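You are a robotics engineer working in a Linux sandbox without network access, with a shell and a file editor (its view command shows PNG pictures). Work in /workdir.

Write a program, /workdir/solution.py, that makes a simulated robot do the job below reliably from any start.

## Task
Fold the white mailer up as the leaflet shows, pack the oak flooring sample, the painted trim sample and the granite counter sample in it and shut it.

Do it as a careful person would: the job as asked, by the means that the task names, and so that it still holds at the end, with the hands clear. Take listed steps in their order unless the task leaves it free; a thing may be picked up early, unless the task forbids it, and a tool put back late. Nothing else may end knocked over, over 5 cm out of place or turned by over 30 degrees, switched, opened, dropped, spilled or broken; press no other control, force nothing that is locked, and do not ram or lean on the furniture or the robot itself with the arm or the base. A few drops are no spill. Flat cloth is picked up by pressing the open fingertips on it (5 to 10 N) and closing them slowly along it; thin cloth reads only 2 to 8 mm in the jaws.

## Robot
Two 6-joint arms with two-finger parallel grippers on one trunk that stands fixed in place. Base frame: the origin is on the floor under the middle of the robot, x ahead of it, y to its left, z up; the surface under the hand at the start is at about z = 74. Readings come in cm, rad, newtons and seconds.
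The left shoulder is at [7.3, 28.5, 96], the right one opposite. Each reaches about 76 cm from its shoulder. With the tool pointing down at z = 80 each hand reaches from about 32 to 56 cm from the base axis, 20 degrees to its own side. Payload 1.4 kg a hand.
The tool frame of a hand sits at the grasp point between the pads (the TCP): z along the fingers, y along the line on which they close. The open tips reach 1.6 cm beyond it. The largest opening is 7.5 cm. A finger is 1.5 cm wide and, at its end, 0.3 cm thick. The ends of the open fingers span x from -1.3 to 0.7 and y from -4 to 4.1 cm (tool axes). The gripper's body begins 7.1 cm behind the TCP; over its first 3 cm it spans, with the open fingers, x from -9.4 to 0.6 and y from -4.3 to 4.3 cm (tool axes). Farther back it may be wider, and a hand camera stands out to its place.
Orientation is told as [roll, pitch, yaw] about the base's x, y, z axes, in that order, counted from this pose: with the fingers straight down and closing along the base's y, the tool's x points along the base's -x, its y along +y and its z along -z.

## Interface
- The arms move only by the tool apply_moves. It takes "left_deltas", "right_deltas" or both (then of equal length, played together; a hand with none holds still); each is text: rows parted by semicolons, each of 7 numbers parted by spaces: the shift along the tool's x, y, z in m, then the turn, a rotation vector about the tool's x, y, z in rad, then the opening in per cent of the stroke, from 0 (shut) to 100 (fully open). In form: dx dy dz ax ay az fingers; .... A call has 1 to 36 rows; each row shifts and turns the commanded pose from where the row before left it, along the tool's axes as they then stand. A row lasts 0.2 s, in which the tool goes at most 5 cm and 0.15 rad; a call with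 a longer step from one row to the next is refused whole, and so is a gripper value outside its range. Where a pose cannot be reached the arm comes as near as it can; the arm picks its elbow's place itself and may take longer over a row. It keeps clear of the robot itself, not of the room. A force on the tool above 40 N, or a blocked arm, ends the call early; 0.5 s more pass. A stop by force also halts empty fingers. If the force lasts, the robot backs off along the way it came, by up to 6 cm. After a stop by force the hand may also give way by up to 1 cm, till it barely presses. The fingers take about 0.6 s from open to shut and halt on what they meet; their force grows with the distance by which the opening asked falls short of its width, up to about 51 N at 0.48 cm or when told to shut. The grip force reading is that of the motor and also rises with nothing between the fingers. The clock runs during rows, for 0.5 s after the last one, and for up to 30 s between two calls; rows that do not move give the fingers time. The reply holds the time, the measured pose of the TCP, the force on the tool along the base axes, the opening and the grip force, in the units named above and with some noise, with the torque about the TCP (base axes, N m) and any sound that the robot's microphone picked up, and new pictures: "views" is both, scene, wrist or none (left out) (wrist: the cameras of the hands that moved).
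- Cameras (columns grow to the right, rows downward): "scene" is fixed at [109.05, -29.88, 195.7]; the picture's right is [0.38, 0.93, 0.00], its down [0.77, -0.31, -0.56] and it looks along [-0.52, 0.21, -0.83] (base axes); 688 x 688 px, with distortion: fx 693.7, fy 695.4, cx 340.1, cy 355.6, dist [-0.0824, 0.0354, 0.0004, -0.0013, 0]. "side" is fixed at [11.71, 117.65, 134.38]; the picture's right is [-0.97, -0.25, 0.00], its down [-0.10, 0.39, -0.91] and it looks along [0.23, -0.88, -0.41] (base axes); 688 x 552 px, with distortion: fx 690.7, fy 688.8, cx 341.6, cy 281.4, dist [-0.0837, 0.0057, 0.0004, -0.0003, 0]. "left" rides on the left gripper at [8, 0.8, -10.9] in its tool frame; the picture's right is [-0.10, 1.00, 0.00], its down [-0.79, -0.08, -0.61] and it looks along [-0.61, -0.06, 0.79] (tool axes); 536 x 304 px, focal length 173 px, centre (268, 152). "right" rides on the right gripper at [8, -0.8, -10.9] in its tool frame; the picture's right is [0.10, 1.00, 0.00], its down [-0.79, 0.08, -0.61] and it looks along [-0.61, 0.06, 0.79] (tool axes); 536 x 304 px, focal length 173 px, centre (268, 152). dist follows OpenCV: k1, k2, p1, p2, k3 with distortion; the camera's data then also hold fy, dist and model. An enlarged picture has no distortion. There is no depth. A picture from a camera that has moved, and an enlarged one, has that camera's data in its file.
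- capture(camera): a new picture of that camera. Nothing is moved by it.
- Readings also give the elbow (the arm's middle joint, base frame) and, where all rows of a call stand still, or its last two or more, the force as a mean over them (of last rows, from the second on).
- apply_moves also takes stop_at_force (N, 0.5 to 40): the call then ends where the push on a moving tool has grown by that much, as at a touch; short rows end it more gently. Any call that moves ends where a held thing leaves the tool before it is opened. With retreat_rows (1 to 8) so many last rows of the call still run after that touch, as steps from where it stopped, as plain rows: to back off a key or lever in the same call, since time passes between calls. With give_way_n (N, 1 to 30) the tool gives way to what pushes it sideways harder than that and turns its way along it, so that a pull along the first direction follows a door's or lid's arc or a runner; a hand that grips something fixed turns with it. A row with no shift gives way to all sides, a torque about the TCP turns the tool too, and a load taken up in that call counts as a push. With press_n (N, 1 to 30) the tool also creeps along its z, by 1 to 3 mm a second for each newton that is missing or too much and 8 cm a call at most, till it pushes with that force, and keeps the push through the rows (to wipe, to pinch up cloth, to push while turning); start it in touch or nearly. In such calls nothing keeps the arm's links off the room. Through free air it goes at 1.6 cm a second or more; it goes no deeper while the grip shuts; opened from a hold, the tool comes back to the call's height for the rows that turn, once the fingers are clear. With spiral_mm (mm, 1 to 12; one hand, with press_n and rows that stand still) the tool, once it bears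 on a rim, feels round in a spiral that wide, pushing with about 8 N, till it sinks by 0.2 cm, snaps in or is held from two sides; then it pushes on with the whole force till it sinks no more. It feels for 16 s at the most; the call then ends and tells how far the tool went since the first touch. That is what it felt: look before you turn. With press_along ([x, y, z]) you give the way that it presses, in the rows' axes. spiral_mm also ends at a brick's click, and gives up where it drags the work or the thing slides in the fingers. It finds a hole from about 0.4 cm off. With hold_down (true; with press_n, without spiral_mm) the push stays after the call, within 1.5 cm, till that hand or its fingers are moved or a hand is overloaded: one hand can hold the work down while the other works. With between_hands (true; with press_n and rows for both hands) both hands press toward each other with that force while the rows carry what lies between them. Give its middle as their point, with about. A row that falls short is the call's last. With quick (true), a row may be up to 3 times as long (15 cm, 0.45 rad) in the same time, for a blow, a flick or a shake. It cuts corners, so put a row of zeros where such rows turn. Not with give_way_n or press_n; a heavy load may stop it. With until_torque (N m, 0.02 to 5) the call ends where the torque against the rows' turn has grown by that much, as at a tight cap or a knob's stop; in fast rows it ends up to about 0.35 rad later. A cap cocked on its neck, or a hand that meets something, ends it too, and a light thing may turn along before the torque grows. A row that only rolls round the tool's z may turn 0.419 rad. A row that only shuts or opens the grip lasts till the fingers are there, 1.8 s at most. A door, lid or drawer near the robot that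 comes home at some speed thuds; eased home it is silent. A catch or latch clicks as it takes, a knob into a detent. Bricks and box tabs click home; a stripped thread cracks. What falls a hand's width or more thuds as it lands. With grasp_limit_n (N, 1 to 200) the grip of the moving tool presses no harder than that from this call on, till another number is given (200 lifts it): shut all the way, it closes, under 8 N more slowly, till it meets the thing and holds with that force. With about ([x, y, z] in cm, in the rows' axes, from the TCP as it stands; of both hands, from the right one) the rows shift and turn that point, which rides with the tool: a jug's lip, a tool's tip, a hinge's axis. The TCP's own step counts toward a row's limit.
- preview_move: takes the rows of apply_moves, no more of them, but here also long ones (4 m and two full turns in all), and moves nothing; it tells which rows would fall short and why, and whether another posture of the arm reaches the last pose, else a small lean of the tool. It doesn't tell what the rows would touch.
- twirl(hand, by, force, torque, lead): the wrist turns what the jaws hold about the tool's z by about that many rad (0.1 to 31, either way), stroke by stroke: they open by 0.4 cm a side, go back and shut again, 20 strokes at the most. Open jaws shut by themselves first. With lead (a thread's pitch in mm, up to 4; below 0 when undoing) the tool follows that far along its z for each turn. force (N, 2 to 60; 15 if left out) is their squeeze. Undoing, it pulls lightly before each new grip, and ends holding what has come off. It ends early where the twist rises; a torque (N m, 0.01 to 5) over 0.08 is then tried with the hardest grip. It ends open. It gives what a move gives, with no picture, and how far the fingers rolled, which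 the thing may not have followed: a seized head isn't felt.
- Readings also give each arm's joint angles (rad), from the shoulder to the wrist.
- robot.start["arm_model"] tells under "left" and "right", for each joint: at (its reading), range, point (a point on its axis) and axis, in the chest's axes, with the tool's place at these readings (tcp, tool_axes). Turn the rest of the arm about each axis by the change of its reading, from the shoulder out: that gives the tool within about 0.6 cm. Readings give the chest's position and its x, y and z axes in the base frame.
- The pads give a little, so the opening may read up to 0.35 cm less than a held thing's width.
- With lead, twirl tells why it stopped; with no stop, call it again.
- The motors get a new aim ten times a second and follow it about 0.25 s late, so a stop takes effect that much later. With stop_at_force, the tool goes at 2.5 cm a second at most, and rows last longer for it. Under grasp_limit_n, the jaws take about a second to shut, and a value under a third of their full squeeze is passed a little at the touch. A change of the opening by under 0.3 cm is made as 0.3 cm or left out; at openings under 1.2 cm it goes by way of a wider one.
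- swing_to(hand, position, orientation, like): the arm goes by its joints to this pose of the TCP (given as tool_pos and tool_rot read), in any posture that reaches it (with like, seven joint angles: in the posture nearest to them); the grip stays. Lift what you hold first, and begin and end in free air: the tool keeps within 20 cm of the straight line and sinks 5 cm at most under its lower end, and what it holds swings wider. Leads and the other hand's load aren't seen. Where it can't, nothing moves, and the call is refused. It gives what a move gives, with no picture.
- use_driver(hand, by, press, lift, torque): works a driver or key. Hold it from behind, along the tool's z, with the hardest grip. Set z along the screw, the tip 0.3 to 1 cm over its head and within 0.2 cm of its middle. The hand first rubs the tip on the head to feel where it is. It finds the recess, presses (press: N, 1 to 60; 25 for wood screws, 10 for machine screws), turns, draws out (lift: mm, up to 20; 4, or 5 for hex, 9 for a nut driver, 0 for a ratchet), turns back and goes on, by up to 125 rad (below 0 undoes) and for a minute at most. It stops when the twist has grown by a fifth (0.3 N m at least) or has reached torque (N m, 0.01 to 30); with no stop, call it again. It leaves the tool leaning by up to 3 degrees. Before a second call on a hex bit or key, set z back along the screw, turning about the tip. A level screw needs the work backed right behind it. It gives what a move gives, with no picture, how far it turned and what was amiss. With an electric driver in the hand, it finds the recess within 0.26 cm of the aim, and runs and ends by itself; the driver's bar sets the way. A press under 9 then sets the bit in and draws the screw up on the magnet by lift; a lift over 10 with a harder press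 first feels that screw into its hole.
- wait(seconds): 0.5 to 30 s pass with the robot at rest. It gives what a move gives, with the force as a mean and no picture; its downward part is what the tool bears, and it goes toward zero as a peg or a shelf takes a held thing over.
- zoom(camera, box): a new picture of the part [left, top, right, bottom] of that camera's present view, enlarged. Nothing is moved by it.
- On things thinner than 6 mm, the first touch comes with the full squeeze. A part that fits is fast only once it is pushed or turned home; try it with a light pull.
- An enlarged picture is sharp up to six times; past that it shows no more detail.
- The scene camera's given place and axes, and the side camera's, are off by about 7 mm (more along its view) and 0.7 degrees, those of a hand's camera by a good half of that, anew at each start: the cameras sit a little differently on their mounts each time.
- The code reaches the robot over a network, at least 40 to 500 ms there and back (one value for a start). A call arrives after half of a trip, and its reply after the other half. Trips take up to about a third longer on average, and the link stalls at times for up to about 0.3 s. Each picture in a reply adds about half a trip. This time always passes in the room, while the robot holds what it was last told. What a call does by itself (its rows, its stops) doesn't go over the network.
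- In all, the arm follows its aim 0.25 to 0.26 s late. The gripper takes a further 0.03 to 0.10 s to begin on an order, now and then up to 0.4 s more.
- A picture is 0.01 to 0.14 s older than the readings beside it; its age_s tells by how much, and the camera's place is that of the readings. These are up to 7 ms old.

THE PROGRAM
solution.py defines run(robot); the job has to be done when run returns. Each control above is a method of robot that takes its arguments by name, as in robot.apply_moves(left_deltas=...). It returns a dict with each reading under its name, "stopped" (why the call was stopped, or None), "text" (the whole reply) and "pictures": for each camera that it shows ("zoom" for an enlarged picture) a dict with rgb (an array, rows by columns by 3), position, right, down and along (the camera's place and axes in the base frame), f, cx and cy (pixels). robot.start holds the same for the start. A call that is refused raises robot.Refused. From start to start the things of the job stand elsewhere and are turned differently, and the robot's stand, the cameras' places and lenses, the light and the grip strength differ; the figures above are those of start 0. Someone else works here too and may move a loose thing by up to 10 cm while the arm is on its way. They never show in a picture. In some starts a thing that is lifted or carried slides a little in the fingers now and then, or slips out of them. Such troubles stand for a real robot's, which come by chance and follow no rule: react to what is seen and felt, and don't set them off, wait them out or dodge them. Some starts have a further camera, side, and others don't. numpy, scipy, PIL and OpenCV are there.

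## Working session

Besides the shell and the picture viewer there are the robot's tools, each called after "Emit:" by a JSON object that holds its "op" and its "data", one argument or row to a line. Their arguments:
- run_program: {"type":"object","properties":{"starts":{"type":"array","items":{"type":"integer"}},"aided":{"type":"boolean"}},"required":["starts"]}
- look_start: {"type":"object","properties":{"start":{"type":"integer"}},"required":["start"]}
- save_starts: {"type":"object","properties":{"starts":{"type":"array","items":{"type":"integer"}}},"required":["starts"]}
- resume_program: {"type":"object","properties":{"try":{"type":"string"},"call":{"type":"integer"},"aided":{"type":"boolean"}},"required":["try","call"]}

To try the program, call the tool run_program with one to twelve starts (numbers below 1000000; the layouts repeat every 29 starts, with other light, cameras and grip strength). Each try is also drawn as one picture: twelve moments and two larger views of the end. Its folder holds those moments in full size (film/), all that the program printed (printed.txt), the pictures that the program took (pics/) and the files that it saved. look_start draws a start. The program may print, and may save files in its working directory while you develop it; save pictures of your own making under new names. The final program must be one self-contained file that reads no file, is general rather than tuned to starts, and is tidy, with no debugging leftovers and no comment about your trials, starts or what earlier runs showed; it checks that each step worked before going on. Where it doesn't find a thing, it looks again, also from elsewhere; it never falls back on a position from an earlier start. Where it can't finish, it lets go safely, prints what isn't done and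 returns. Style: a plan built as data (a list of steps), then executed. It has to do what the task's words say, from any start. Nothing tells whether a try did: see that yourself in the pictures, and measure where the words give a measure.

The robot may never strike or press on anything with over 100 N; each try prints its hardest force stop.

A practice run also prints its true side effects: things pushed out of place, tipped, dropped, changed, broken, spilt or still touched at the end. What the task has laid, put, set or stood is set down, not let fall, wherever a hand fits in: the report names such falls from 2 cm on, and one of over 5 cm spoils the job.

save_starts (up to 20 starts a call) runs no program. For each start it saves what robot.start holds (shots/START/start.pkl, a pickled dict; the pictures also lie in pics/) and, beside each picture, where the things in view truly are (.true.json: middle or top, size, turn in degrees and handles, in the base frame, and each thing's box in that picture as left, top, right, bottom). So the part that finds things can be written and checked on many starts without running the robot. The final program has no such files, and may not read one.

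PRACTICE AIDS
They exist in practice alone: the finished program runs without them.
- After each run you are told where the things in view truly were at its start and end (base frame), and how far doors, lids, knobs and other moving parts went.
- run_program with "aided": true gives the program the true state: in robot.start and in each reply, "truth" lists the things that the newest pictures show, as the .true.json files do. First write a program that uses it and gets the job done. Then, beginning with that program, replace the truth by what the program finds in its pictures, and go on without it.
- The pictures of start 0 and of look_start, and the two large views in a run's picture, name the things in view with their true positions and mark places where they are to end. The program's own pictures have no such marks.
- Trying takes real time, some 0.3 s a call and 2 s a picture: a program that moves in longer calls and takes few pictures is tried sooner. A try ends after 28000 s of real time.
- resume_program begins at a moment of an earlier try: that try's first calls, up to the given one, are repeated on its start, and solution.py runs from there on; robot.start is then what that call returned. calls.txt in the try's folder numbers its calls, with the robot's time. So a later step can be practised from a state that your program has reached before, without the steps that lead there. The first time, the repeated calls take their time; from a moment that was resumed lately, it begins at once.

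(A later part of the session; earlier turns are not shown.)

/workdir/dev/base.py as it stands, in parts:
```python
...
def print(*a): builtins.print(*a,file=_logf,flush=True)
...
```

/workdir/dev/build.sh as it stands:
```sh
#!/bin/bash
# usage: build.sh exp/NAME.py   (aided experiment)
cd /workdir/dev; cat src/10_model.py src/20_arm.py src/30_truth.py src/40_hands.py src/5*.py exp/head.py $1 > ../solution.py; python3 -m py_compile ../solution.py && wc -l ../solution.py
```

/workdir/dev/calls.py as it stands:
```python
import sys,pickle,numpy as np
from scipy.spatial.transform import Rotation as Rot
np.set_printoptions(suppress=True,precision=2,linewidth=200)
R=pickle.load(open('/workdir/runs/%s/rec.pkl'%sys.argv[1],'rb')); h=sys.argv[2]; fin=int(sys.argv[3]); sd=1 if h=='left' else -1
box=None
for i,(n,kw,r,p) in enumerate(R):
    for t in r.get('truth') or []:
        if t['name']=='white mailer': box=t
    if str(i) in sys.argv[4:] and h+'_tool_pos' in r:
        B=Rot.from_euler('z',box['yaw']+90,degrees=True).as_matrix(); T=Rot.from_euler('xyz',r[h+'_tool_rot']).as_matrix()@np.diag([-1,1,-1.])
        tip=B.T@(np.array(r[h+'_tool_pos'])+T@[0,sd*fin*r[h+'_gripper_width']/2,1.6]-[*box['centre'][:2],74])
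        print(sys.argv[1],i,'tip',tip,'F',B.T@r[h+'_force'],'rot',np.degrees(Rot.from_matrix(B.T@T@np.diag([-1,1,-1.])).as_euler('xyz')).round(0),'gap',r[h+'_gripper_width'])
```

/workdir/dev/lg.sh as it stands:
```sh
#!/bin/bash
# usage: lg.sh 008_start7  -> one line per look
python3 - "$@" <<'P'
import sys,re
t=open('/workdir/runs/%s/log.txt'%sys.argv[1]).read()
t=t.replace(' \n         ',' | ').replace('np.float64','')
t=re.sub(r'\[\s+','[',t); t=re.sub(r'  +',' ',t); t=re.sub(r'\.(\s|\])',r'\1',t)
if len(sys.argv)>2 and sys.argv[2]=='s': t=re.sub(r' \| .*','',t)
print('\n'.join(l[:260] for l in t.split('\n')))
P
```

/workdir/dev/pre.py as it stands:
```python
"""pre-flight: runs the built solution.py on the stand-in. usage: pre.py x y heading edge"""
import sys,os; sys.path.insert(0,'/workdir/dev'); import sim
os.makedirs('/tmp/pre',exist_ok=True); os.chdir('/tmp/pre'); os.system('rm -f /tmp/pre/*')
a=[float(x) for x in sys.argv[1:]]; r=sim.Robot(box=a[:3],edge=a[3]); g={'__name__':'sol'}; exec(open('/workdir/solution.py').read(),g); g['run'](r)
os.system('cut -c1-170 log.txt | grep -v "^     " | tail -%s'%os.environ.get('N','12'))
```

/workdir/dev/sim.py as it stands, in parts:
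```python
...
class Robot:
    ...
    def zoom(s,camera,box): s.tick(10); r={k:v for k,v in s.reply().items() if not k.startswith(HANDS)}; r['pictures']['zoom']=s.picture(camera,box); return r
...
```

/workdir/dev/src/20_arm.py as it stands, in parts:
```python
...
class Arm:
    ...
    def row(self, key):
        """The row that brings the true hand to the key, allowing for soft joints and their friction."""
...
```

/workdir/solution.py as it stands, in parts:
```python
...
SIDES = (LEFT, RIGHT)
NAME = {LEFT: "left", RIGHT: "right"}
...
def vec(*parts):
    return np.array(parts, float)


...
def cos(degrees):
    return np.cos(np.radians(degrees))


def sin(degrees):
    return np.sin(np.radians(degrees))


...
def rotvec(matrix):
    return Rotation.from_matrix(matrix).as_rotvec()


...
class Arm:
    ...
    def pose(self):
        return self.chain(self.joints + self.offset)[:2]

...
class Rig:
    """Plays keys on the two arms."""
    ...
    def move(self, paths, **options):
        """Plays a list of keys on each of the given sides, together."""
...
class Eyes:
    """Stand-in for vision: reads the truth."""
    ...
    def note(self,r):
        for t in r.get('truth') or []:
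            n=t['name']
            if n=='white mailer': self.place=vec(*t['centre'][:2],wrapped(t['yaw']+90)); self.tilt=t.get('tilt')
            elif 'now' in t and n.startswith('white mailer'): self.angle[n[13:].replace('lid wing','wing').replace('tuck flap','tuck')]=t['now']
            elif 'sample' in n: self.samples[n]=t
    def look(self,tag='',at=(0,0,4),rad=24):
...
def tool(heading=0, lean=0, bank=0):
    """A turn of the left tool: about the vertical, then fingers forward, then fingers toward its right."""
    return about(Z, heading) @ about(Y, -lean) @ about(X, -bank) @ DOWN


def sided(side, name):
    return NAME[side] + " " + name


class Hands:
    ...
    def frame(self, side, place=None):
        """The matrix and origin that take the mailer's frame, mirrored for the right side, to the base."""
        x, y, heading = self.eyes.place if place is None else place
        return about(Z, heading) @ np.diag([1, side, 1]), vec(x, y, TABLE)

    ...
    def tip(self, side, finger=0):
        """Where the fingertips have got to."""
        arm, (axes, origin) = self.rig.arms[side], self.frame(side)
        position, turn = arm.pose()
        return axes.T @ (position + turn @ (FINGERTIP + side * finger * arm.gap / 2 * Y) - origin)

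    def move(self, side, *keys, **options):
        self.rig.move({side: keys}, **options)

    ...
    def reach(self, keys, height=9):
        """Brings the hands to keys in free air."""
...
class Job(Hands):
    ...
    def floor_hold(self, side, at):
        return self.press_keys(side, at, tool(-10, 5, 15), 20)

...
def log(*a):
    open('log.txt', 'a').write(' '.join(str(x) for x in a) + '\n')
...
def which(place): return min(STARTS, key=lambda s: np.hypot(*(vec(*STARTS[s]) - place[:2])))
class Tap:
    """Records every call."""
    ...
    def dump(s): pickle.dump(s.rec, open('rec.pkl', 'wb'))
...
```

```bash
cd /workdir/dev
cat > exp/e14.py <<'E'
VAR = {'A': dict(bank=3, N=8), 'B': dict(bank=-4, N=8), 'C': dict(bank=10, N=8), 'D': dict(bank=3, N=12), 'E': dict(bank=3, N=8, old=True), 'F': dict(bank=-4, N=5)}
def trial(J, side, name, edge, inward, width, heading, finger, hold, v, shot):
    P = VAR[v]; edge = vec(*edge, 0); N = P['N']; rig = J.rig; R = rig.robot; arm = rig.arms[side]
    bank = P['bank'] * finger
    turn = tool(heading, 0, bank)
    def key(at, **more): return J.key(side, at, turn, 7.5, finger, **more)
    def state(tag):
        J.eyes.note(rig.reply); axes = J.frame(side)[0]; T = axes.T @ arm.pose()[1] @ np.diag([1, side, 1])
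        log('     ', tag, 'ang %.1f' % J.eyes.angle[name], 'tip', np.round(J.tip(side, finger) - edge, 2), 'rot', np.degrees(rotvec(T @ turn.T)).round(0), 'F', (axes.T @ arm.force).round(0), 'place', J.eyes.place)
    if np.linalg.norm(rig.arms[-side].key.position - hold[2].position) > 1.5:
        J.reach({side: key(edge - 1.5 * inward + 2.5 * Z), -side: hold[0]})
        rig.move({side: [key(edge - 1.5 * inward - 0.2 * Z, pace=1.3), key(edge - 1.5 * inward, push=-4 * Z)], -side: hold[1:]})
    else:
        J.reach({side: key(edge - 1.5 * inward + 2.5 * Z)}, 6)
        J.move(side, key(edge - 1.5 * inward - 0.2 * Z, pace=1.3), key(edge - 1.5 * inward, push=-4 * Z))
    z0 = J.tip(side, finger)[2]
    J.move(side, key(edge, push=-4 * Z, pace=0.8), key(edge, push=N / 2 * inward - 4 * Z), key(edge, push=N * inward - 4 * Z))
    state('pre z0 %.2f' % z0)
    if shot:
        o = R.zoom(camera=NAME[side], box=[268 + side * finger * 45 - 45, 185, 268 + side * finger * 45 + 45, 245]); cv2.imwrite('z%s_%s.png' % (name.replace(' ', ''), v), o['pictures']['zoom']['rgb'][..., ::-1])
    hinge = J.tip(side, finger) + width * inward
    def at(angle, T):
        ray, onward = sin(angle) * Z - cos(angle) * inward, cos(angle) * Z + sin(angle) * inward
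        return key(hinge + width * ray, push=-N * ray + T * onward, pace=0.5)
    if P.get('old'): J.move(side, at(4, .8), at(10, 2), at(18, 2), at(28, 2))
    else:
        J.move(side, at(0, -2), at(0.5, -1), at(1, -.5), at(2, 0), at(4, .5), at(7, 1), at(10, 1.2))
        state('10')
        J.move(side, at(18, 1.2), at(28, 1.2))
    state('28')
    top = hinge + width * (sin(28) * Z - cos(28) * inward)
    J.move(side, key(top), key(top - 1 * inward + 3 * Z, pace=1.5))
    J.eyes.look(name[:12] + ' ' + v)
    ok = J.eyes.angle[name] > 6
    log('RESULT', name, v, ok, J.eyes.angle[name]); return ok
def run(robot):
    rig = Rig(Tap(robot)); J = Job(rig, Eyes(rig)); s = which(J.eyes.place); log('start', s, J.eyes.place)
    k = [24, 7, 17, 9, 10, 25].index(s); order = 'ABCDEF'; n = k
    flaps = [(sd, sided(sd, nm), e, -Y, w, 0, 1, (0, 3) if sd > 0 else (0, 3)) for sd in SIDES for nm, e, w in (('inner wall', (0, 23.8), 6.9), ('back ear', (8.4, 13.85), 4.85), ('front ear', (-8.4, 13.85), 4.85))]
    for i, (sd, name, e, inward, w, heading, finger, h) in enumerate(flaps):
        try:
            for attempt in range(3):
                v = order[n % 6]; n += 1
                hold = J.floor_hold(-sd, (np.clip(e[0], -3, 3), 5))
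                if trial(J, sd, name, e, inward, w, heading, finger, hold, v, i in (1, 3)): break
        except Trouble as e: log('TROUBLE', e)
        except Exception: log(traceback.format_exc())
        rig.robot.dump()
E
./build.sh exp/e14.py; N=40 python3 pre.py 41 3.7 -1 25; grep -c Traceback /tmp/pre/log.txt
```

```text
595 ../solution.py
start 24 [41.   3.7 -1. ]
0 left inner w A t14 [41.   3.6 -1. ] tilt 0 lwt=4 liw=8 
RESULT left inner wall A True 7.835048684378514
1 left back ea B t27 [41.   3.6 -1. ] tilt 0 lwt=4 liw=8 
RESULT left back ear B False -0.04860458119092491
2 left back ea C t38 [41.1  3.4 -1.8] tilt 0 lbe=16 lwt=4 liw=8 
RESULT left back ear C True 16.450147944318044
3 left front e D t51 [40.9  2.7  0.8] tilt 0 lfe=12 lbe=16 lwt=4 liw=8 
RESULT left front ear D True 11.82117987474804
4 right inner  E t63 [40.9  2.8  0.7] tilt 0 lfe=12 lbe=16 lwt=4 liw=8 rwt=5 riw=8 
RESULT right inner wall E True 7.737650572149684
5 right back e F t75 [40.9  2.8  0.7] tilt 0 lfe=12 lbe=16 lwt=4 liw=8 rwt=5 riw=8 
RESULT right back ear F False -0.0636331234501883
6 right back e A t85 [41.   3.   1.5] tilt 0 lfe=12 lbe=16 lwt=4 liw=8 rbe=10 rwt=5 riw=8 
RESULT right back ear A True 9.96388870718452
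7 right front  B t99 [41.   3.   1.3] tilt 0 lfe=12 lbe=16 lwt=4 liw=8 rbe=10 rwt=5 riw=8 
RESULT right front ear B False -0.06349912088860621
8 right front  C t109 [41.   3.1  1. ] tilt 0 lfe=12 lbe=16 lwt=4 liw=8 rfe=13 rbe=10 rwt=5 riw=8 
RESULT right front ear C True 12.599469292699697
0
```

```bash
cd /workdir/dev && sed -i 's/45 - 45, 185, 268 + side \* finger \* 45 + 45, 245/45 - 45, 108, 268 + side * finger * 45 + 45, 160/' exp/e14.py && ./build.sh exp/e14.py
```

```text
595 ../solution.py
```

Emit:
{"op": "run_program", "data": {
  "starts": [24,7,17,9,25],
  "aided": true
}}

```text
start 24: the program ran to its end; ended at 104 s after 57 calls; force stops 0; side effects: none; picture: runs/014_start24/film.png
truly, at the start (base frame, cm): white mailer middle [41.0, 3.7, 74.1], turned -91.0 degrees; oak flooring sample middle [59.3, 35.6, 74.8], turned -178.0 degrees; white mailer inside top [41.4, 3.7, 74.3], turned -91.0 degrees; painted trim sample middle [62.5, -27.6, 74.8], turned 48.0 degrees; granite counter sample middle [37.4, -31.6, 74.8], turned -91.0 degrees; white mailer right front ear middle [32.0, -7.5, 74.1], turned to -0.0 degrees (shut 90.0, open 0.0); white mailer right wall top middle [40.7, -13.0, 74.1], turned to 0.0 degrees (shut 90.0, open 0.0); white mailer right inner wall middle [40.7, -16.9, 74.1], turned to 0.0 degrees (shut 90.0, open 0.0); white mailer right outer wall middle [40.8, -9.2, 74.1], turned to -0.0 degrees (shut 90.0, open 0.0); white mailer front wall middle [32.0, 3.9, 74.1], turned to 0.0 degrees (shut 90.0, open 0.0); white mailer left front ear middle [32.3, 15.3, 74.1], turned to -0.0 degrees (shut 90.0, open 0.0); white mailer right back ear middle [49.6, -7.8, 74.1], turned to 0.0 degrees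 (shut 90.0, open 0.0); white mailer left outer wall middle [41.1, 16.6, 74.1], turned to -0.0 degrees (shut 90.0, open 0.0); white mailer left wall top middle [41.2, 20.5, 74.1], turned to 0.0 degrees (shut 90.0, open 0.0); white mailer left inner wall middle [41.2, 24.3, 74.1], turned to 0.0 degrees (shut 90.0, open 0.0); white mailer back wall middle [49.9, 3.6, 74.1], turned to -0.0 degrees (shut 90.0, open 0.0)
truly, at the end (base frame, cm): white mailer middle [41.6, 1.1, 74.2], turned -92.0 degrees; oak flooring sample middle [59.3, 35.6, 74.8], turned -178.0 degrees; white mailer inside top [42.0, 1.0, 74.3], turned -92.0 degrees; painted trim sample middle [62.5, -27.6, 74.8], turned 48.0 degrees; granite counter sample middle [37.4, -31.6, 74.8], turned -91.0 degrees; white mailer left outer wall middle [42.0, 13.9, 74.2], turned to 0.0 degrees (shut 90.0, open 0.0); white mailer front wall middle [32.7, 1.4, 74.2], turned to 0.1 degrees (shut 90.0, open 0.0); white mailer left front ear middle [33.2, 12.7, 74.2], turned to 0.1 degrees (shut 90.0, open 0.0); white mailer back wall middle [50.5, 0.7, 74.2], turned to -0.0 degrees (shut 90.0, open 0.0); white mailer left back ear middle [50.8, 12.1, 74.8], turned to 14.5 degrees (shut 90.0, open 0.0); white mailer left wall top middle [42.2, 17.8, 74.2], turned to -0.1 degrees (shut 90.0, open 0.0); white mailer right front ear middle [32.4, -10.0, 74.2], turned to 0.0 degrees (shut 90.0, open 0.0); white mailer left inner wall middle [42.3, 21.6, 74.2], turned to 1.7 degrees (shut 90.0, open 0.0); white mailer right outer wall middle [41.1, -11.8, 74.2], turned to 0.0 degrees (shut 90.0, open 0.0); white mailer right back ear middle [50.0, -10.6, 74.2], turned to 0.1 degrees (shut 90.0, open 0.0); white mailer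 lid middle [59.3, 0.4, 74.2], turned to 0.0 degrees (shut 90.0, open 0.0)
truly, parts that move: white mailer right front ear turns from 90 (shut) to 0 (open) degrees: -0 at the start, -0 to -0 on the way, 0 at the end; white mailer right wall top turns from 90 (shut) to 0 (open) degrees: 0 at the start, 0 to 0 on the way, -0 at the end; white mailer right inner wall turns from 90 (shut) to 0 (open) degrees: 0 at the start, 0 to 0 on the way, -0 at the end; white mailer right outer wall turns from 90 (shut) to 0 (open) degrees: -0 at the start, -0 to -0 on the way, 0 at the end; white mailer front wall turns from 90 (shut) to 0 (open) degrees: 0 at the start, 0 to 0.1 on the way, 0.1 at the end; white mailer left front ear turns from 90 (shut) to 0 (open) degrees: -0 at the start, -0 to 0.6 on the way, 0.1 at the end; white mailer right back ear turns from 90 (shut) to 0 (open) degrees: 0 at the start, 0 to 0.1 on the way, 0.1 at the end; white mailer left outer wall turns from 90 (shut) to 0 (open) degrees: -0 at the start, -0 to 1 on the way, 0 at the end

start 7: the program ran to its end; ended at 127 s after 86 calls; force stops 0; side effects: sample box is still touched; picture: runs/014_start7/film.png
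truly, at the start (base frame, cm): white mailer middle [36.2, -7.3, 74.1], turned -95.0 degrees; oak flooring sample middle [52.5, 18.7, 74.8], turned -169.0 degrees; white mailer inside top [36.6, -7.4, 74.3], turned -95.0 degrees; painted trim sample middle [49.7, -33.7, 74.8], turned -134.0 degrees; granite counter sample middle [33.1, -37.6, 74.8], turned 133.0 degrees; white mailer left front ear middle [28.5, 4.8, 74.1], turned to -0.0 degrees (shut 90.0, open 0.0); white mailer front wall middle [27.3, -6.5, 74.1], turned to 0.0 degrees (shut 90.0, open 0.0); white mailer left outer wall middle [37.4, 5.5, 74.1], turned to -0.0 degrees (shut 90.0, open 0.0); white mailer right inner wall middle [34.3, -27.9, 74.1], turned to 0.0 degrees (shut 90.0, open 0.0); white mailer left wall top middle [37.8, 9.4, 74.1], turned to 0.0 degrees (shut 90.0, open 0.0); white mailer right wall top middle [34.6, -24.0, 74.1], turned to 0.0 degrees (shut 90.0, open 0.0); white mailer right outer wall middle [35.0, -20.2, 74.1], turned to -0.0 degrees (shut 90.0, open 0.0); white mailer left inner wall middle [38.2, 13.2, 74.1], turned to 0.0 degrees (shut 90.0, open 0.0); white mailer right back ear middle [43.9, -19.5, 74.1], turned to 0.0 degrees (shut 90.0, open 0.0); white mailer right front ear middle [26.4, -17.8, 74.1], turned to -0.0 degrees (shut 90.0, open 0.0); white mailer left back ear middle [46.1, 3.2, 74.1], turned to 0.0 degrees (shut 90.0, open 0.0)
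truly, at the end (base frame, cm): white mailer middle [36.3, -7.2, 74.1], turned -95.0 degrees; oak flooring sample middle [52.5, 18.7, 74.8], turned -169.0 degrees; white mailer inside top [36.7, -7.3, 74.3], turned -95.0 degrees; painted trim sample middle [49.7, -33.7, 74.8], turned -134.0 degrees; granite counter sample middle [33.1, -37.6, 74.8], turned 133.0 degrees; white mailer right front ear middle [26.5, -17.8, 74.6], turned to 11.2 degrees (shut 90.0, open 0.0); white mailer left outer wall middle [37.4, 5.6, 74.2], turned to 0.1 degrees (shut 90.0, open 0.0); white mailer left front ear middle [28.5, 4.8, 74.6], turned to 10.0 degrees (shut 90.0, open 0.0); white mailer front wall middle [27.4, -6.5, 74.1], turned to 0.0 degrees (shut 90.0, open 0.0); white mailer left wall top middle [37.7, 9.5, 74.2], turned to -0.7 degrees (shut 90.0, open 0.0); white mailer right outer wall middle [35.2, -20.1, 74.2], turned to 0.1 degrees (shut 90.0, open 0.0); white mailer right wall top middle [34.8, -24.0, 74.2], turned to 0.0 degrees (shut 90.0, open 0.0); white mailer left back ear middle [46.0, 3.3, 74.6], turned to 11.2 degrees (shut 90.0, open 0.0); white mailer back wall middle [45.2, -8.0, 74.2], turned to -0.0 degrees (shut 90.0, open 0.0); white mailer left inner wall middle [38.0, 13.3, 74.2], turned to 0.9 degrees (shut 90.0, open 0.0); white mailer right inner wall middle [34.5, -27.8, 74.2], turned to 0.2 degrees (shut 90.0, open 0.0)
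truly, parts that move: white mailer left front ear turns from 90 (shut) to 0 (open) degrees: -0 at the start, -0 to 19.8 on the way, 10 at the end; white mailer front wall turns from 90 (shut) to 0 (open) degrees: 0 at the start, 0 to 0 on the way, 0 at the end; white mailer left outer wall turns from 90 (shut) to 0 (open) degrees: -0 at the start, -0 to 0.3 on the way, 0.1 at the end; white mailer right inner wall turns from 90 (shut) to 0 (open) degrees: 0 at the start, -0.2 to 14.6 on the way, 0.2 at the end; white mailer left wall top turns from 90 (shut) to 0 (open) degrees: 0 at the start, -0.8 to 14.7 on the way, -0.7 at the end; white mailer right wall top turns from 90 (shut) to 0 (open) degrees: 0 at the start, -0.4 to 14 on the way, 0 at the end; white mailer right outer wall turns from 90 (shut) to 0 (open) degrees: -0 at the start, -0 to 0.6 on the way, 0.1 at the end; white mailer left inner wall turns from 90 (shut) to 0 (open) degrees: 0 at the start, -0.2 to 15.7 on the way, 0.9 at the end

start 17: the program ran to its end; ended at 147 s after 95 calls; force stops 0; side effects: sample box is still touched; picture: runs/014_start17/film.png
truly, at the start (base frame, cm): white mailer middle [42.9, -3.2, 74.1], turned -88.0 degrees; oak flooring sample middle [37.0, 31.7, 74.8], turned -17.0 degrees; white mailer inside top [43.3, -3.2, 74.3], turned -88.0 degrees; painted trim sample middle [42.6, -41.2, 74.8], turned -92.0 degrees; granite counter sample middle [56.5, -27.8, 74.8], turned -4.0 degrees; white mailer left front ear middle [33.6, 7.8, 74.1], turned to -0.0 degrees (shut 90.0, open 0.0); white mailer front wall middle [34.0, -3.6, 74.1], turned to 0.0 degrees (shut 90.0, open 0.0); white mailer left outer wall middle [42.3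, 9.7, 74.1], turned to -0.0 degrees (shut 90.0, open 0.0); white mailer left wall top middle [42.1, 13.6, 74.1], turned to 0.0 degrees (shut 90.0, open 0.0); white mailer left inner wall middle [42.0, 17.4, 74.1], turned to 0.0 degrees (shut 90.0, open 0.0); white mailer right front ear middle [34.6, -15.0, 74.1], turned to -0.0 degrees (shut 90.0, open 0.0); white mailer left back ear middle [51.2, 8.6, 74.1], turned to 0.0 degrees (shut 90.0, open 0.0); white mailer back wall middle [51.8, -2.8, 74.1], turned to -0.0 degrees (shut 90.0, open 0.0); white mailer right outer wall middle [43.4, -16.1, 74.1], turned to -0.0 degrees (shut 90.0, open 0.0); white mailer right wall top middle [43.6, -20.0, 74.1], turned to 0.0 degrees (shut 90.0, open 0.0); white mailer right back ear middle [52.2, -14.2, 74.1], turned to 0.0 degrees (shut 90.0, open 0.0)
truly, at the end (base frame, cm): white mailer middle [42.8, -4.1, 74.1], turned -87.0 degrees; oak flooring sample middle [37.0, 31.7, 74.8], turned -17.0 degrees; white mailer inside top [43.2, -4.1, 74.3], turned -87.0 degrees; painted trim sample middle [42.6, -41.2, 74.8], turned -92.0 degrees; granite counter sample middle [56.5, -27.8, 74.8], turned -4.0 degrees; white mailer right front ear middle [34.6, -15.9, 74.5], turned to 9.5 degrees (shut 90.0, open 0.0); white mailer left outer wall middle [42.1, 8.8, 74.2], turned to 0.0 degrees (shut 90.0, open 0.0); white mailer front wall middle [33.8, -4.6, 74.1], turned to 0.0 degrees (shut 90.0, open 0.0); white mailer left front ear middle [33.3, 6.8, 74.6], turned to 11.0 degrees (shut 90.0, open 0.0); white mailer right outer wall middle [43.4, -17.0, 74.2], turned to 0.0 degrees (shut 90.0, open 0.0); white mailer left wall top middle [41.9, 12.7, 74.2], turned to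 0.8 degrees (shut 90.0, open 0.0); white mailer right wall top middle [43.7, -20.8, 74.2], turned to -0.1 degrees (shut 90.0, open 0.0); white mailer back wall middle [51.7, -3.6, 74.2], turned to 0.0 degrees (shut 90.0, open 0.0); white mailer left back ear middle [50.9, 7.8, 74.2], turned to 0.0 degrees (shut 90.0, open 0.0); white mailer right inner wall middle [43.9, -24.7, 74.2], turned to 0.1 degrees (shut 90.0, open 0.0); white mailer left inner wall middle [41.6, 16.5, 74.5], turned to 5.5 degrees (shut 90.0, open 0.0)
truly, parts that move: white mailer left front ear turns from 90 (shut) to 0 (open) degrees: -0 at the start, -0 to 32.6 on the way, 11 at the end; white mailer front wall turns from 90 (shut) to 0 (open) degrees: 0 at the start, 0 to 0 on the way, 0 at the end; white mailer left outer wall turns from 90 (shut) to 0 (open) degrees: -0 at the start, -0 to 0.2 on the way, 0 at the end; white mailer left wall top turns from 90 (shut) to 0 (open) degrees: 0 at the start, -0.6 to 15.4 on the way, 0.8 at the end; white mailer left inner wall turns from 90 (shut) to 0 (open) degrees: 0 at the start, -0.1 to 21.6 on the way, 5.5 at the end; white mailer right front ear turns from 90 (shut) to 0 (open) degrees: -0 at the start, -0 to 29.8 on the way, 9.5 at the end; white mailer left back ear turns from 90 (shut) to 0 (open) degrees: 0 at the start, 0 to 9.1 on the way, 0 at the end; white mailer back wall turns from 90 (shut) to 0 (open) degrees: -0 at the start, -0 to -0 on the way, 0 at the end

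start 9: the program ran to its end; ended at 57 s after 36 calls; force stops 0; side effects: none; picture: runs/014_start9/film.png
truly, at the start (base frame, cm): white mailer middle [42.3, -3.1, 74.1], turned -82.0 degrees; oak flooring sample middle [51.6, 42.6, 74.8], turned 155.0 degrees; white mailer inside top [42.7, -3.1, 74.3], turned -82.0 degrees; painted trim sample middle [63.4, -22.9, 74.8], turned -78.0 degrees; granite counter sample middle [66.3, -35.2, 74.8], turned -69.0 degrees; white mailer right front ear middle [35.1, -15.6, 74.1], turned to -0.0 degrees (shut 90.0, open 0.0); white mailer right wall top middle [44.5, -19.7, 74.1], turned to 0.0 degrees (shut 90.0, open 0.0); white mailer left front ear middle [32.0, 7.0, 74.1], turned to -0.0 degrees (shut 90.0, open 0.0); white mailer right inner wall middle [45.0, -23.5, 74.1], turned to 0.0 degrees (shut 90.0, open 0.0); white mailer right outer wall middle [44.0, -15.9, 74.1], turned to -0.0 degrees (shut 90.0, open 0.0); white mailer left wall top middle [40.0, 13.5, 74.1], turned to 0.0 degrees (shut 90.0, open 0.0); white mailer left inner wall middle [39.5, 17.3, 74.1], turned to 0.0 degrees (shut 90.0, open 0.0); white mailer left outer wall middle [40.6, 9.7, 74.1], turned to -0.0 degrees (shut 90.0, open 0.0); white mailer front wall middle [33.4, -4.3, 74.1], turned to -0.0 degrees (shut 90.0, open 0.0); white mailer right back ear middle [52.5, -13.2, 74.1], turned to 0.0 degrees (shut 90.0, open 0.0); white mailer left back ear middle [49.5, 9.4, 74.1], turned to 0.0 degrees (shut 90.0, open 0.0)
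truly, at the end (base frame, cm): white mailer middle [42.2, -5.5, 74.2], turned -81.0 degrees; oak flooring sample middle [51.6, 42.6, 74.8], turned 155.0 degrees; white mailer inside top [42.6, -5.5, 74.3], turned -81.0 degrees; painted trim sample middle [63.4, -22.9, 74.8], turned -78.0 degrees; granite counter sample middle [66.3, -35.2, 74.8], turned -69.0 degrees; white mailer left outer wall middle [40.1, 7.2, 74.2], turned to 0.0 degrees (shut 90.0, open 0.0); white mailer left front ear middle [31.7, 4.3, 74.2], turned to 0.1 degrees (shut 90.0, open 0.0); white mailer front wall middle [33.4, -6.9, 74.2], turned to 0.1 degrees (shut 90.0, open 0.0); white mailer left wall top middle [39.5, 11.0, 74.2], turned to -0.2 degrees (shut 90.0, open 0.0); white mailer right front ear middle [35.3, -18.2, 74.2], turned to 0.1 degrees (shut 90.0, open 0.0); white mailer left back ear middle [49.1, 7.1, 74.6], turned to 10.6 degrees (shut 90.0, open 0.0); white mailer back wall middle [51.0, -4.1, 74.2], turned to -0.0 degrees (shut 90.0, open 0.0); white mailer left inner wall middle [38.9, 14.8, 74.5], turned to 6.4 degrees (shut 90.0, open 0.0); white mailer right outer wall middle [44.2, -18.3, 74.2], turned to 0.0 degrees (shut 90.0, open 0.0); white mailer right back ear middle [52.7, -15.4, 74.2], turned to 0.1 degrees (shut 90.0, open 0.0); white mailer left lid wing middle [57.9, 8.0, 74.2], turned to 0.0 degrees (shut 90.0, open 0.0)
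truly, parts that move: white mailer right front ear turns from 90 (shut) to 0 (open) degrees: -0 at the start, -0 to 0.1 on the way, 0.1 at the end; white mailer right wall top turns from 90 (shut) to 0 (open) degrees: 0 at the start, 0 to 0 on the way, -0 at the end; white mailer left front ear turns from 90 (shut) to 0 (open) degrees: -0 at the start, -0 to 0.1 on the way, 0.1 at the end; white mailer right inner wall turns from 90 (shut) to 0 (open) degrees: 0 at the start, 0 to 0 on the way, -0 at the end; white mailer right outer wall turns from 90 (shut) to 0 (open) degrees: -0 at the start, -0 to -0 on the way, 0 at the end; white mailer left wall top turns from 90 (shut) to 0 (open) degrees: 0 at the start, -0.7 to 14.5 on the way, -0.2 at the end; white mailer left inner wall turns from 90 (shut) to 0 (open) degrees: 0 at the start, 0 to 23.1 on the way, 6.4 at the end; white mailer left outer wall turns from 90 (shut) to 0 (open) degrees: -0 at the start, -0 to 0.1 on the way, 0 at the end

start 25: the program ran to its end; ended at 134 s after 86 calls; force stops 0; side effects: sample box is still touched; picture: runs/014_start25/film.png
truly, at the start (base frame, cm): white mailer middle [39.4, 3.9, 74.1], turned -99.0 degrees; oak flooring sample middle [41.2, 39.4, 74.8], turned 143.0 degrees; white mailer inside top [39.8, 3.9, 74.3], turned -99.0 degrees; painted trim sample middle [52.7, -32.2, 74.8], turned 8.0 degrees; granite counter sample middle [55.7, -18.2, 74.8], turned 105.0 degrees; white mailer left front ear middle [32.4, 16.5, 74.1], turned to -0.0 degrees (shut 90.0, open 0.0); white mailer front wall middle [30.6, 5.2, 74.1], turned to 0.0 degrees (shut 90.0, open 0.0); white mailer left outer wall middle [41.3, 16.7, 74.1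], turned to -0.0 degrees (shut 90.0, open 0.0); white mailer left wall top middle [41.9, 20.5, 74.1], turned to 0.0 degrees (shut 90.0, open 0.0); white mailer left inner wall middle [42.5, 24.3, 74.1], turned to 0.0 degrees (shut 90.0, open 0.0); white mailer right front ear middle [29.0, -6.0, 74.1], turned to -0.0 degrees (shut 90.0, open 0.0); white mailer left back ear middle [49.8, 13.9, 74.1], turned to 0.0 degrees (shut 90.0, open 0.0); white mailer back wall middle [48.3, 2.6, 74.1], turned to -0.0 degrees (shut 90.0, open 0.0); white mailer right outer wall middle [37.5, -8.8, 74.1], turned to -0.0 degrees (shut 90.0, open 0.0); white mailer right wall top middle [36.9, -12.7, 74.1], turned to 0.0 degrees (shut 90.0, open 0.0); white mailer right back ear middle [46.4, -8.7, 74.1], turned to 0.0 degrees (shut 90.0, open 0.0)
truly, at the end (base frame, cm): white mailer middle [39.2, 4.1, 74.1], turned -99.0 degrees; oak flooring sample middle [41.2, 39.4, 74.8], turned 143.0 degrees; white mailer inside top [39.6, 4.0, 74.3], turned -99.0 degrees; painted trim sample middle [52.7, -32.2, 74.8], turned 8.0 degrees; granite counter sample middle [55.7, -18.2, 74.8], turned 105.0 degrees; white mailer right front ear middle [28.8, -5.7, 74.9], turned to 18.7 degrees (shut 90.0, open 0.0); white mailer front wall middle [30.4, 5.5, 74.1], turned to 0.0 degrees (shut 90.0, open 0.0); white mailer left front ear middle [32.3, 16.6, 74.7], turned to 12.2 degrees (shut 90.0, open 0.0); white mailer left outer wall middle [41.2, 16.8, 74.2], turned to 0.0 degrees (shut 90.0, open 0.0); white mailer right outer wall middle [37.2, -8.7, 74.2], turned to 0.0 degrees (shut 90.0, open 0.0); white mailer left wall top middle [41.8, 20.7, 74.2], turned to 0.0 degrees (shut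 90.0, open 0.0); white mailer right wall top middle [36.7, -12.5, 74.2], turned to 1.0 degrees (shut 90.0, open 0.0); white mailer back wall middle [48.1, 2.7, 74.2], turned to -0.0 degrees (shut 90.0, open 0.0); white mailer left back ear middle [49.7, 14.0, 74.4], turned to 6.7 degrees (shut 90.0, open 0.0); white mailer right inner wall middle [36.1, -16.3, 74.4], turned to 3.0 degrees (shut 90.0, open 0.0); white mailer left inner wall middle [42.4, 24.5, 74.2], turned to -0.0 degrees (shut 90.0, open 0.0)
truly, parts that move: white mailer left front ear turns from 90 (shut) to 0 (open) degrees: -0 at the start, -0 to 34.4 on the way, 12.2 at the end; white mailer front wall turns from 90 (shut) to 0 (open) degrees: 0 at the start, 0 to 0 on the way, 0 at the end; white mailer left outer wall turns from 90 (shut) to 0 (open) degrees: -0 at the start, -0 to 1.9 on the way, 0 at the end; white mailer left wall top turns from 90 (shut) to 0 (open) degrees: 0 at the start, -0.2 to 14.7 on the way, 0 at the end; white mailer left inner wall turns from 90 (shut) to 0 (open) degrees: 0 at the start, -0.2 to 14.7 on the way, -0 at the end; white mailer right front ear turns from 90 (shut) to 0 (open) degrees: -0 at the start, -0 to 46 on the way, 18.7 at the end; white mailer left back ear turns from 90 (shut) to 0 (open) degrees: 0 at the start, 0 to 25 on the way, 6.7 at the end; white mailer back wall turns from 90 (shut) to 0 (open) degrees: -0 at the start, -0 to -0 on the way, -0 at the end
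```

```bash
cd /workdir; cat > dev/l14.py <<'E'
import re,sys,glob
for f in sorted(glob.glob('/workdir/runs/%s_*/log.txt'%sys.argv[1])):
    print(f.split('/')[-2]); row=[]
    for l in open(f):
        m=re.search(r'^ +(pre z0 \S+|\d+) ang (\S+) tip \[(.*?)\] rot \[(.*?)\] F \[(.*?)\] place \[(.*?)\]',l)
        f3=lambda s,n:' '.join('%.*f'%(n,float(x)) for x in s.split())
        if m: row.append((m[1][4:]+' F(%s) rot(%s) '%(f3(m[5],0),f3(m[4],0)) if m[1][0]=='p' else '')+'a=%.0f tip(%s)'%(float(m[2]),f3(m[3],1)))
        elif l.startswith('RESULT'): w=l.split(); print('  ',w[1][0]+w[2][0],w[4],' | '.join(row)); row=[]
        elif l.startswith('TROUBLE') or 'reach' in l: print('  ',l[:170].strip()); row=[]
E
python3 dev/l14.py 014
```

```text
014_start17
   li C z0 0.02 F(-0 8 2) rot(0 1 0) a=-0 tip(-0.0 -0.2 0.1) | a=7 tip(0.0 -0.4 1.9) | a=14 tip(0.0 -1.0 3.5)
   li D z0 -0.06 F(1 9 2) rot(0 1 0) a=0 tip(-0.0 -0.3 0.0) | a=8 tip(-0.0 -0.6 2.1) | a=15 tip(-0.0 -1.2 3.6)
   li E z0 -0.03 F(-0 8 3) rot(0 1 0) a=0 tip(-0.2 -0.2 0.0) | a=22 tip(-0.1 -1.5 4.4)
   lb F z0 0.72 F(-0 5 8) rot(-1 0 0) a=0 tip(-2.0 0.1 0.6) | a=0 tip(-3.2 -2.3 1.7) | a=0 tip(-3.4 -2.6 2.6)
   lb A z0 -0.04 F(0 8 8) rot(1 2 0) a=0 tip(-1.4 0.2 -0.0) | a=9 tip(-1.2 -0.3 0.9) | a=4 tip(-1.1 -0.4 0.4)
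   lb B z0 0.84 F(4 6 7) rot(-1 1 -0) a=1 tip(-2.0 0.3 0.7) | a=0 tip(-3.1 -3.7 0.5) | a=0 tip(-3.5 -3.7 1.8)
   lf C z0 0.07 F(-5 9 4) rot(1 1 0) a=-0 tip(-0.2 -0.1 0.1) | a=17 tip(-0.2 -0.4 1.6) | a=33 tip(-0.3 -0.9 2.8)
   ri D z0 -0.09 F(2 11 2) rot(0 0 0) a=0 tip(0.0 -0.6 -0.1) | a=7 tip(-0.0 -0.8 1.6) | a=14 tip(-0.0 -1.3 3.2)
   ri E z0 -0.12 F(-3 7 4) rot(-0 0 0) a=0 tip(-0.2 -0.5 -0.1) | a=15 tip(-0.1 -1.4 3.6)
   ri F z0 0.48 F(-1 7 4) rot(0 1 0) a=0 tip(-0.1 0.3 0.6) | a=0 tip(0.5 -2.0 2.3) | a=0 tip(0.3 -2.9 3.8)
   rb A z0 -0.01 F(-9 8 2) rot(-1 1 -0) a=0 tip(-0.0 -1.0 0.1) | a=10 tip(-0.1 -1.2 1.1) | a=23 tip(0.3 -1.6 2.3)
   rf B z0 0.64 F(-4 5 5) rot(-4 0 -0) a=0 tip(0.1 -2.1 0.3) | a=-0 tip(1.3 -6.0 1.5) | a=-0 tip(0.7 -6.2 2.4)
   rf C z0 -0.05 F(-1 8 3) rot(-1 0 -0) a=-0 tip(0.1 -0.8 0.1) | a=15 tip(0.1 -1.0 1.4) | a=30 tip(0.1 -1.5 2.6)
014_start24
   li A z0 -0.13 F(-6 9 6) rot(-0 1 -0) a=0 tip(-0.3 -0.3 -0.1) | a=1 tip(-0.3 -4.1 1.3) | a=1 tip(0.0 -4.6 3.0)
   li B z0 0.75 F(3 3 6) rot(-4 -0 -1) a=0 tip(0.2 -2.8 0.3) | a=0 tip(1.1 -6.8 1.9) | a=0 tip(0.7 -7.2 3.4)
   li C z0 -0.05 F(-2 8 3) rot(1 1 -0) a=0 tip(-0.2 -0.3 -0.1) | a=6 tip(-0.2 -0.5 1.6) | a=16 tip(-0.2 -1.2 3.6)
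   lb D z0 -0.02 F(8 9 3) rot(-0 0 -0) a=1 tip(-0.2 -0.5 0.1) | a=1 tip(-1.4 -6.0 1.3) | a=1 tip(-1.2 -6.4 1.3)
   lb E z0 0.01 F(11 6 3) rot(0 1 0) a=1 tip(-0.1 -0.2 0.1) | a=14 tip(-0.4 -4.8 3.1)
   lf F z0 0.84 F(-4 5 4) rot(-0 1 -1) a=0 tip(0.0 -0.6 0.9) | a=0 tip(1.2 -3.3 2.3) | a=0 tip(1.0 -3.6 3.4)
   lf A z0 -0.02 F(-1 9 2) rot(0 1 -0) a=1 tip(-0.0 -0.4 0.2) | a=0 tip(1.2 -4.7 1.9) | a=0 tip(0.9 -4.8 2.9)
   call 54 left hand out of reach, approached as far as the arm can: row 14 (row 14: the arm would meet the other arm; short by 0.4 cm and 0.0 rad)|the left forearm leant
   TROUBLE the left hand fell short
   call 55 left hand out of reach, approached as far as the arm can: row 1 (row 1: the arm would meet the other arm; short by 1.0 cm and 0.017 rad)|the right forearm lean
   TROUBLE the left hand fell short
   call 56 left hand out of reach, approached as far as the arm can: row 1 (row 1: the arm would meet the other arm; short by 4.0 cm and 0.017 rad)|the left forearm leant
   TROUBLE the left hand fell short
   call 57 right hand out of reach, approached as far as the arm can: row 10 (row 10: the arm would meet the robot's body; short by 1.6 cm and 0.0 rad)
   TROUBLE the right hand fell short
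014_start25
   li F z0 0.73 F(-1 8 12) rot(1 1 -1) a=0 tip(-0.0 0.5 0.9) | a=0 tip(0.3 -1.9 2.4) | a=0 tip(0.3 -2.7 4.0)
   li A z0 -0.07 F(3 9 5) rot(0 0 -0) a=-0 tip(-0.1 -0.2 -0.1) | a=4 tip(-0.2 -0.3 1.4) | a=15 tip(-0.1 -1.0 3.5)
   li B z0 0.72 F(-0 5 10) rot(-3 -0 -1) a=0 tip(0.2 -2.2 0.4) | a=0 tip(0.7 -6.0 1.7) | a=0 tip(0.4 -6.5 3.2)
   lb C z0 0.02 F(-3 8 4) rot(0 -0 -0) a=-0 tip(0.0 -0.3 0.1) | a=12 tip(0.1 -0.4 1.1) | a=25 tip(0.1 -0.8 2.3)
   lf D z0 0.00 F(-4 10 2) rot(-0 -0 -1) a=0 tip(0.3 -0.3 0.1) | a=19 tip(0.4 -0.5 1.8) | a=34 tip(0.3 -1.0 2.9)
   ri E z0 -0.06 F(4 7 0) rot(0 0 -0) a=0 tip(0.1 -0.2 -0.1) | a=17 tip(0.1 -1.1 3.9)
   ri F z0 0.71 F(4 -2 3) rot(-4 -1 -0) a=0 tip(0.7 -2.4 0.3) | a=1 tip(1.7 -5.5 2.3) | a=1 tip(1.4 -5.9 3.8)
   ri A z0 -0.07 F(0 9 2) rot(0 0 -0) a=1 tip(0.0 -0.2 -0.1) | a=9 tip(0.1 -0.4 1.9) | a=16 tip(0.0 -1.1 3.7)
   rb B z0 0.81 F(-4 3 3) rot(-5 -1 -1) a=-0 tip(0.1 -3.5 0.3) | a=0 tip(-0.0 -8.0 1.6) | a=0 tip(-0.6 -7.6 1.9)
   rb C z0 -0.04 F(6 5 2) rot(1 1 -0) a=0 tip(-0.2 -0.3 0.1) | a=18 tip(-0.2 -0.5 1.7) | a=36 tip(-0.2 -1.2 3.1)
   rf D z0 -0.01 F(-3 12 0) rot(-0 0 -1) a=1 tip(0.3 -0.3 0.3) | a=1 tip(2.3 -7.5 3.5) | a=1 tip(1.8 -7.2 4.0)
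   rf E z0 -0.01 F(-2 9 1) rot(1 0 -1) a=-0 tip(0.4 -0.2 0.1) | a=46 tip(0.4 -1.7 3.7)
014_start7
   li B z0 0.73 F(3 -1 4) rot(-6 -2 -1) a=0 tip(0.6 -4.0 0.2) | a=0 tip(1.5 -8.8 2.1) | a=0 tip(1.1 -9.1 3.5)
   li C z0 -0.09 F(-4 8 3) rot(0 1 -0) a=0 tip(-0.0 -0.6 -0.0) | a=7 tip(0.0 -0.8 1.9) | a=15 tip(-0.0 -1.5 3.6)
   li D z0 -0.11 F(4 10 1) rot(-0 0 -0) a=-0 tip(0.1 -0.7 -0.0) | a=9 tip(0.1 -1.1 2.2) | a=16 tip(0.1 -1.7 3.6)
   lb E z0 -0.04 F(-6 9 3) rot(-1 -0 -0) a=-0 tip(0.1 -1.0 0.0) | a=33 tip(0.1 -1.9 2.8)
   lf F z0 0.88 F(-0 5 5) rot(-0 1 0) a=0 tip(0.1 -0.3 0.9) | a=0 tip(1.4 -3.7 2.6) | a=0 tip(1.0 -3.8 3.7)
   lf A z0 -0.07 F(1 4 0) rot(-1 -0 -1) a=0 tip(0.0 -0.9 0.1) | a=20 tip(0.0 -1.3 1.8) | a=10 tip(0.4 -4.7 3.0)
   ri B z0 0.74 F(3 3 6) rot(-4 0 -1) a=0 tip(0.4 -2.3 0.2) | a=0 tip(1.9 -6.0 1.9) | a=0 tip(1.3 -6.5 3.4)
   ri C z0 -0.01 F(1 8 3) rot(0 0 -0) a=0 tip(-0.1 -0.1 0.0) | a=6 tip(-0.1 -0.3 1.6) | a=-0 tip(0.1 -3.7 3.5)
   ri D z0 -0.02 F(-4 8 4) rot(1 0 0) a=0 tip(-0.1 -0.1 -0.0) | a=7 tip(0.0 -0.3 1.8) | a=15 tip(0.0 -0.9 3.5)
   rb E z0 0.00 F(-2 9 2) rot(0 0 0) a=0 tip(-0.1 -0.1 0.0) | a=35 tip(-0.1 -1.0 3.0)
   rf F z0 0.65 F(3 6 10) rot(2 1 -0) a=0 tip(0.1 0.9 1.1) | a=0 tip(1.5 -1.6 2.3) | a=0 tip(1.5 -2.2 3.7)
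   rf A z0 0.06 F(-2 9 2) rot(1 0 0) a=0 tip(-0.0 0.1 0.1) | a=17 tip(0.0 -0.0 1.6) | a=34 tip(-0.0 -0.6 2.9)
014_start9
   li D z0 0.02 F(4 8 1) rot(1 1 -0) a=0 tip(-0.1 -0.1 0.1) | a=9 tip(-0.1 -0.4 2.3) | a=18 tip(-0.2 -1.1 3.9)
   li E z0 0.00 F(4 7 1) rot(1 1 -0) a=3 tip(-0.1 -0.0 0.1) | a=23 tip(-0.1 -1.3 4.2)
   lb F z0 0.79 F(3 0 2) rot(-3 -0 -1) a=-0 tip(-0.3 -1.9 0.1) | a=0 tip(-0.4 -4.9 3.9) | a=0 tip(-1.8 -4.2 2.8)
   lb A z0 0.09 F(-7 11 5) rot(1 2 -0) a=-0 tip(-1.0 -0.1 0.1) | a=15 tip(-1.0 -0.3 1.5) | a=32 tip(-1.0 -0.8 2.8)
   call 33 left hand out of reach, approached as far as the arm can: row 7 (row 7: the arm would meet the other arm; short by 0.5 cm and 0.0 rad)
   TROUBLE the left hand fell short
   call 34 left hand out of reach, approached as far as the arm can: row 1 (row 1: the arm would meet the other arm; short by 0.9 cm and 0.017 rad)
   TROUBLE the left hand fell short
   call 35 left hand out of reach, approached as far as the arm can: row 1 (row 1: the arm would meet the other arm; short by 3.7 cm and 0.017 rad)
   TROUBLE the left hand fell short
   call 36 right hand out of reach, approached as far as the arm can: row 11 (row 11: the arm would meet the robot's body; short by 1.5 cm and 0.0 rad)
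   TROUBLE the right hand fell short
```

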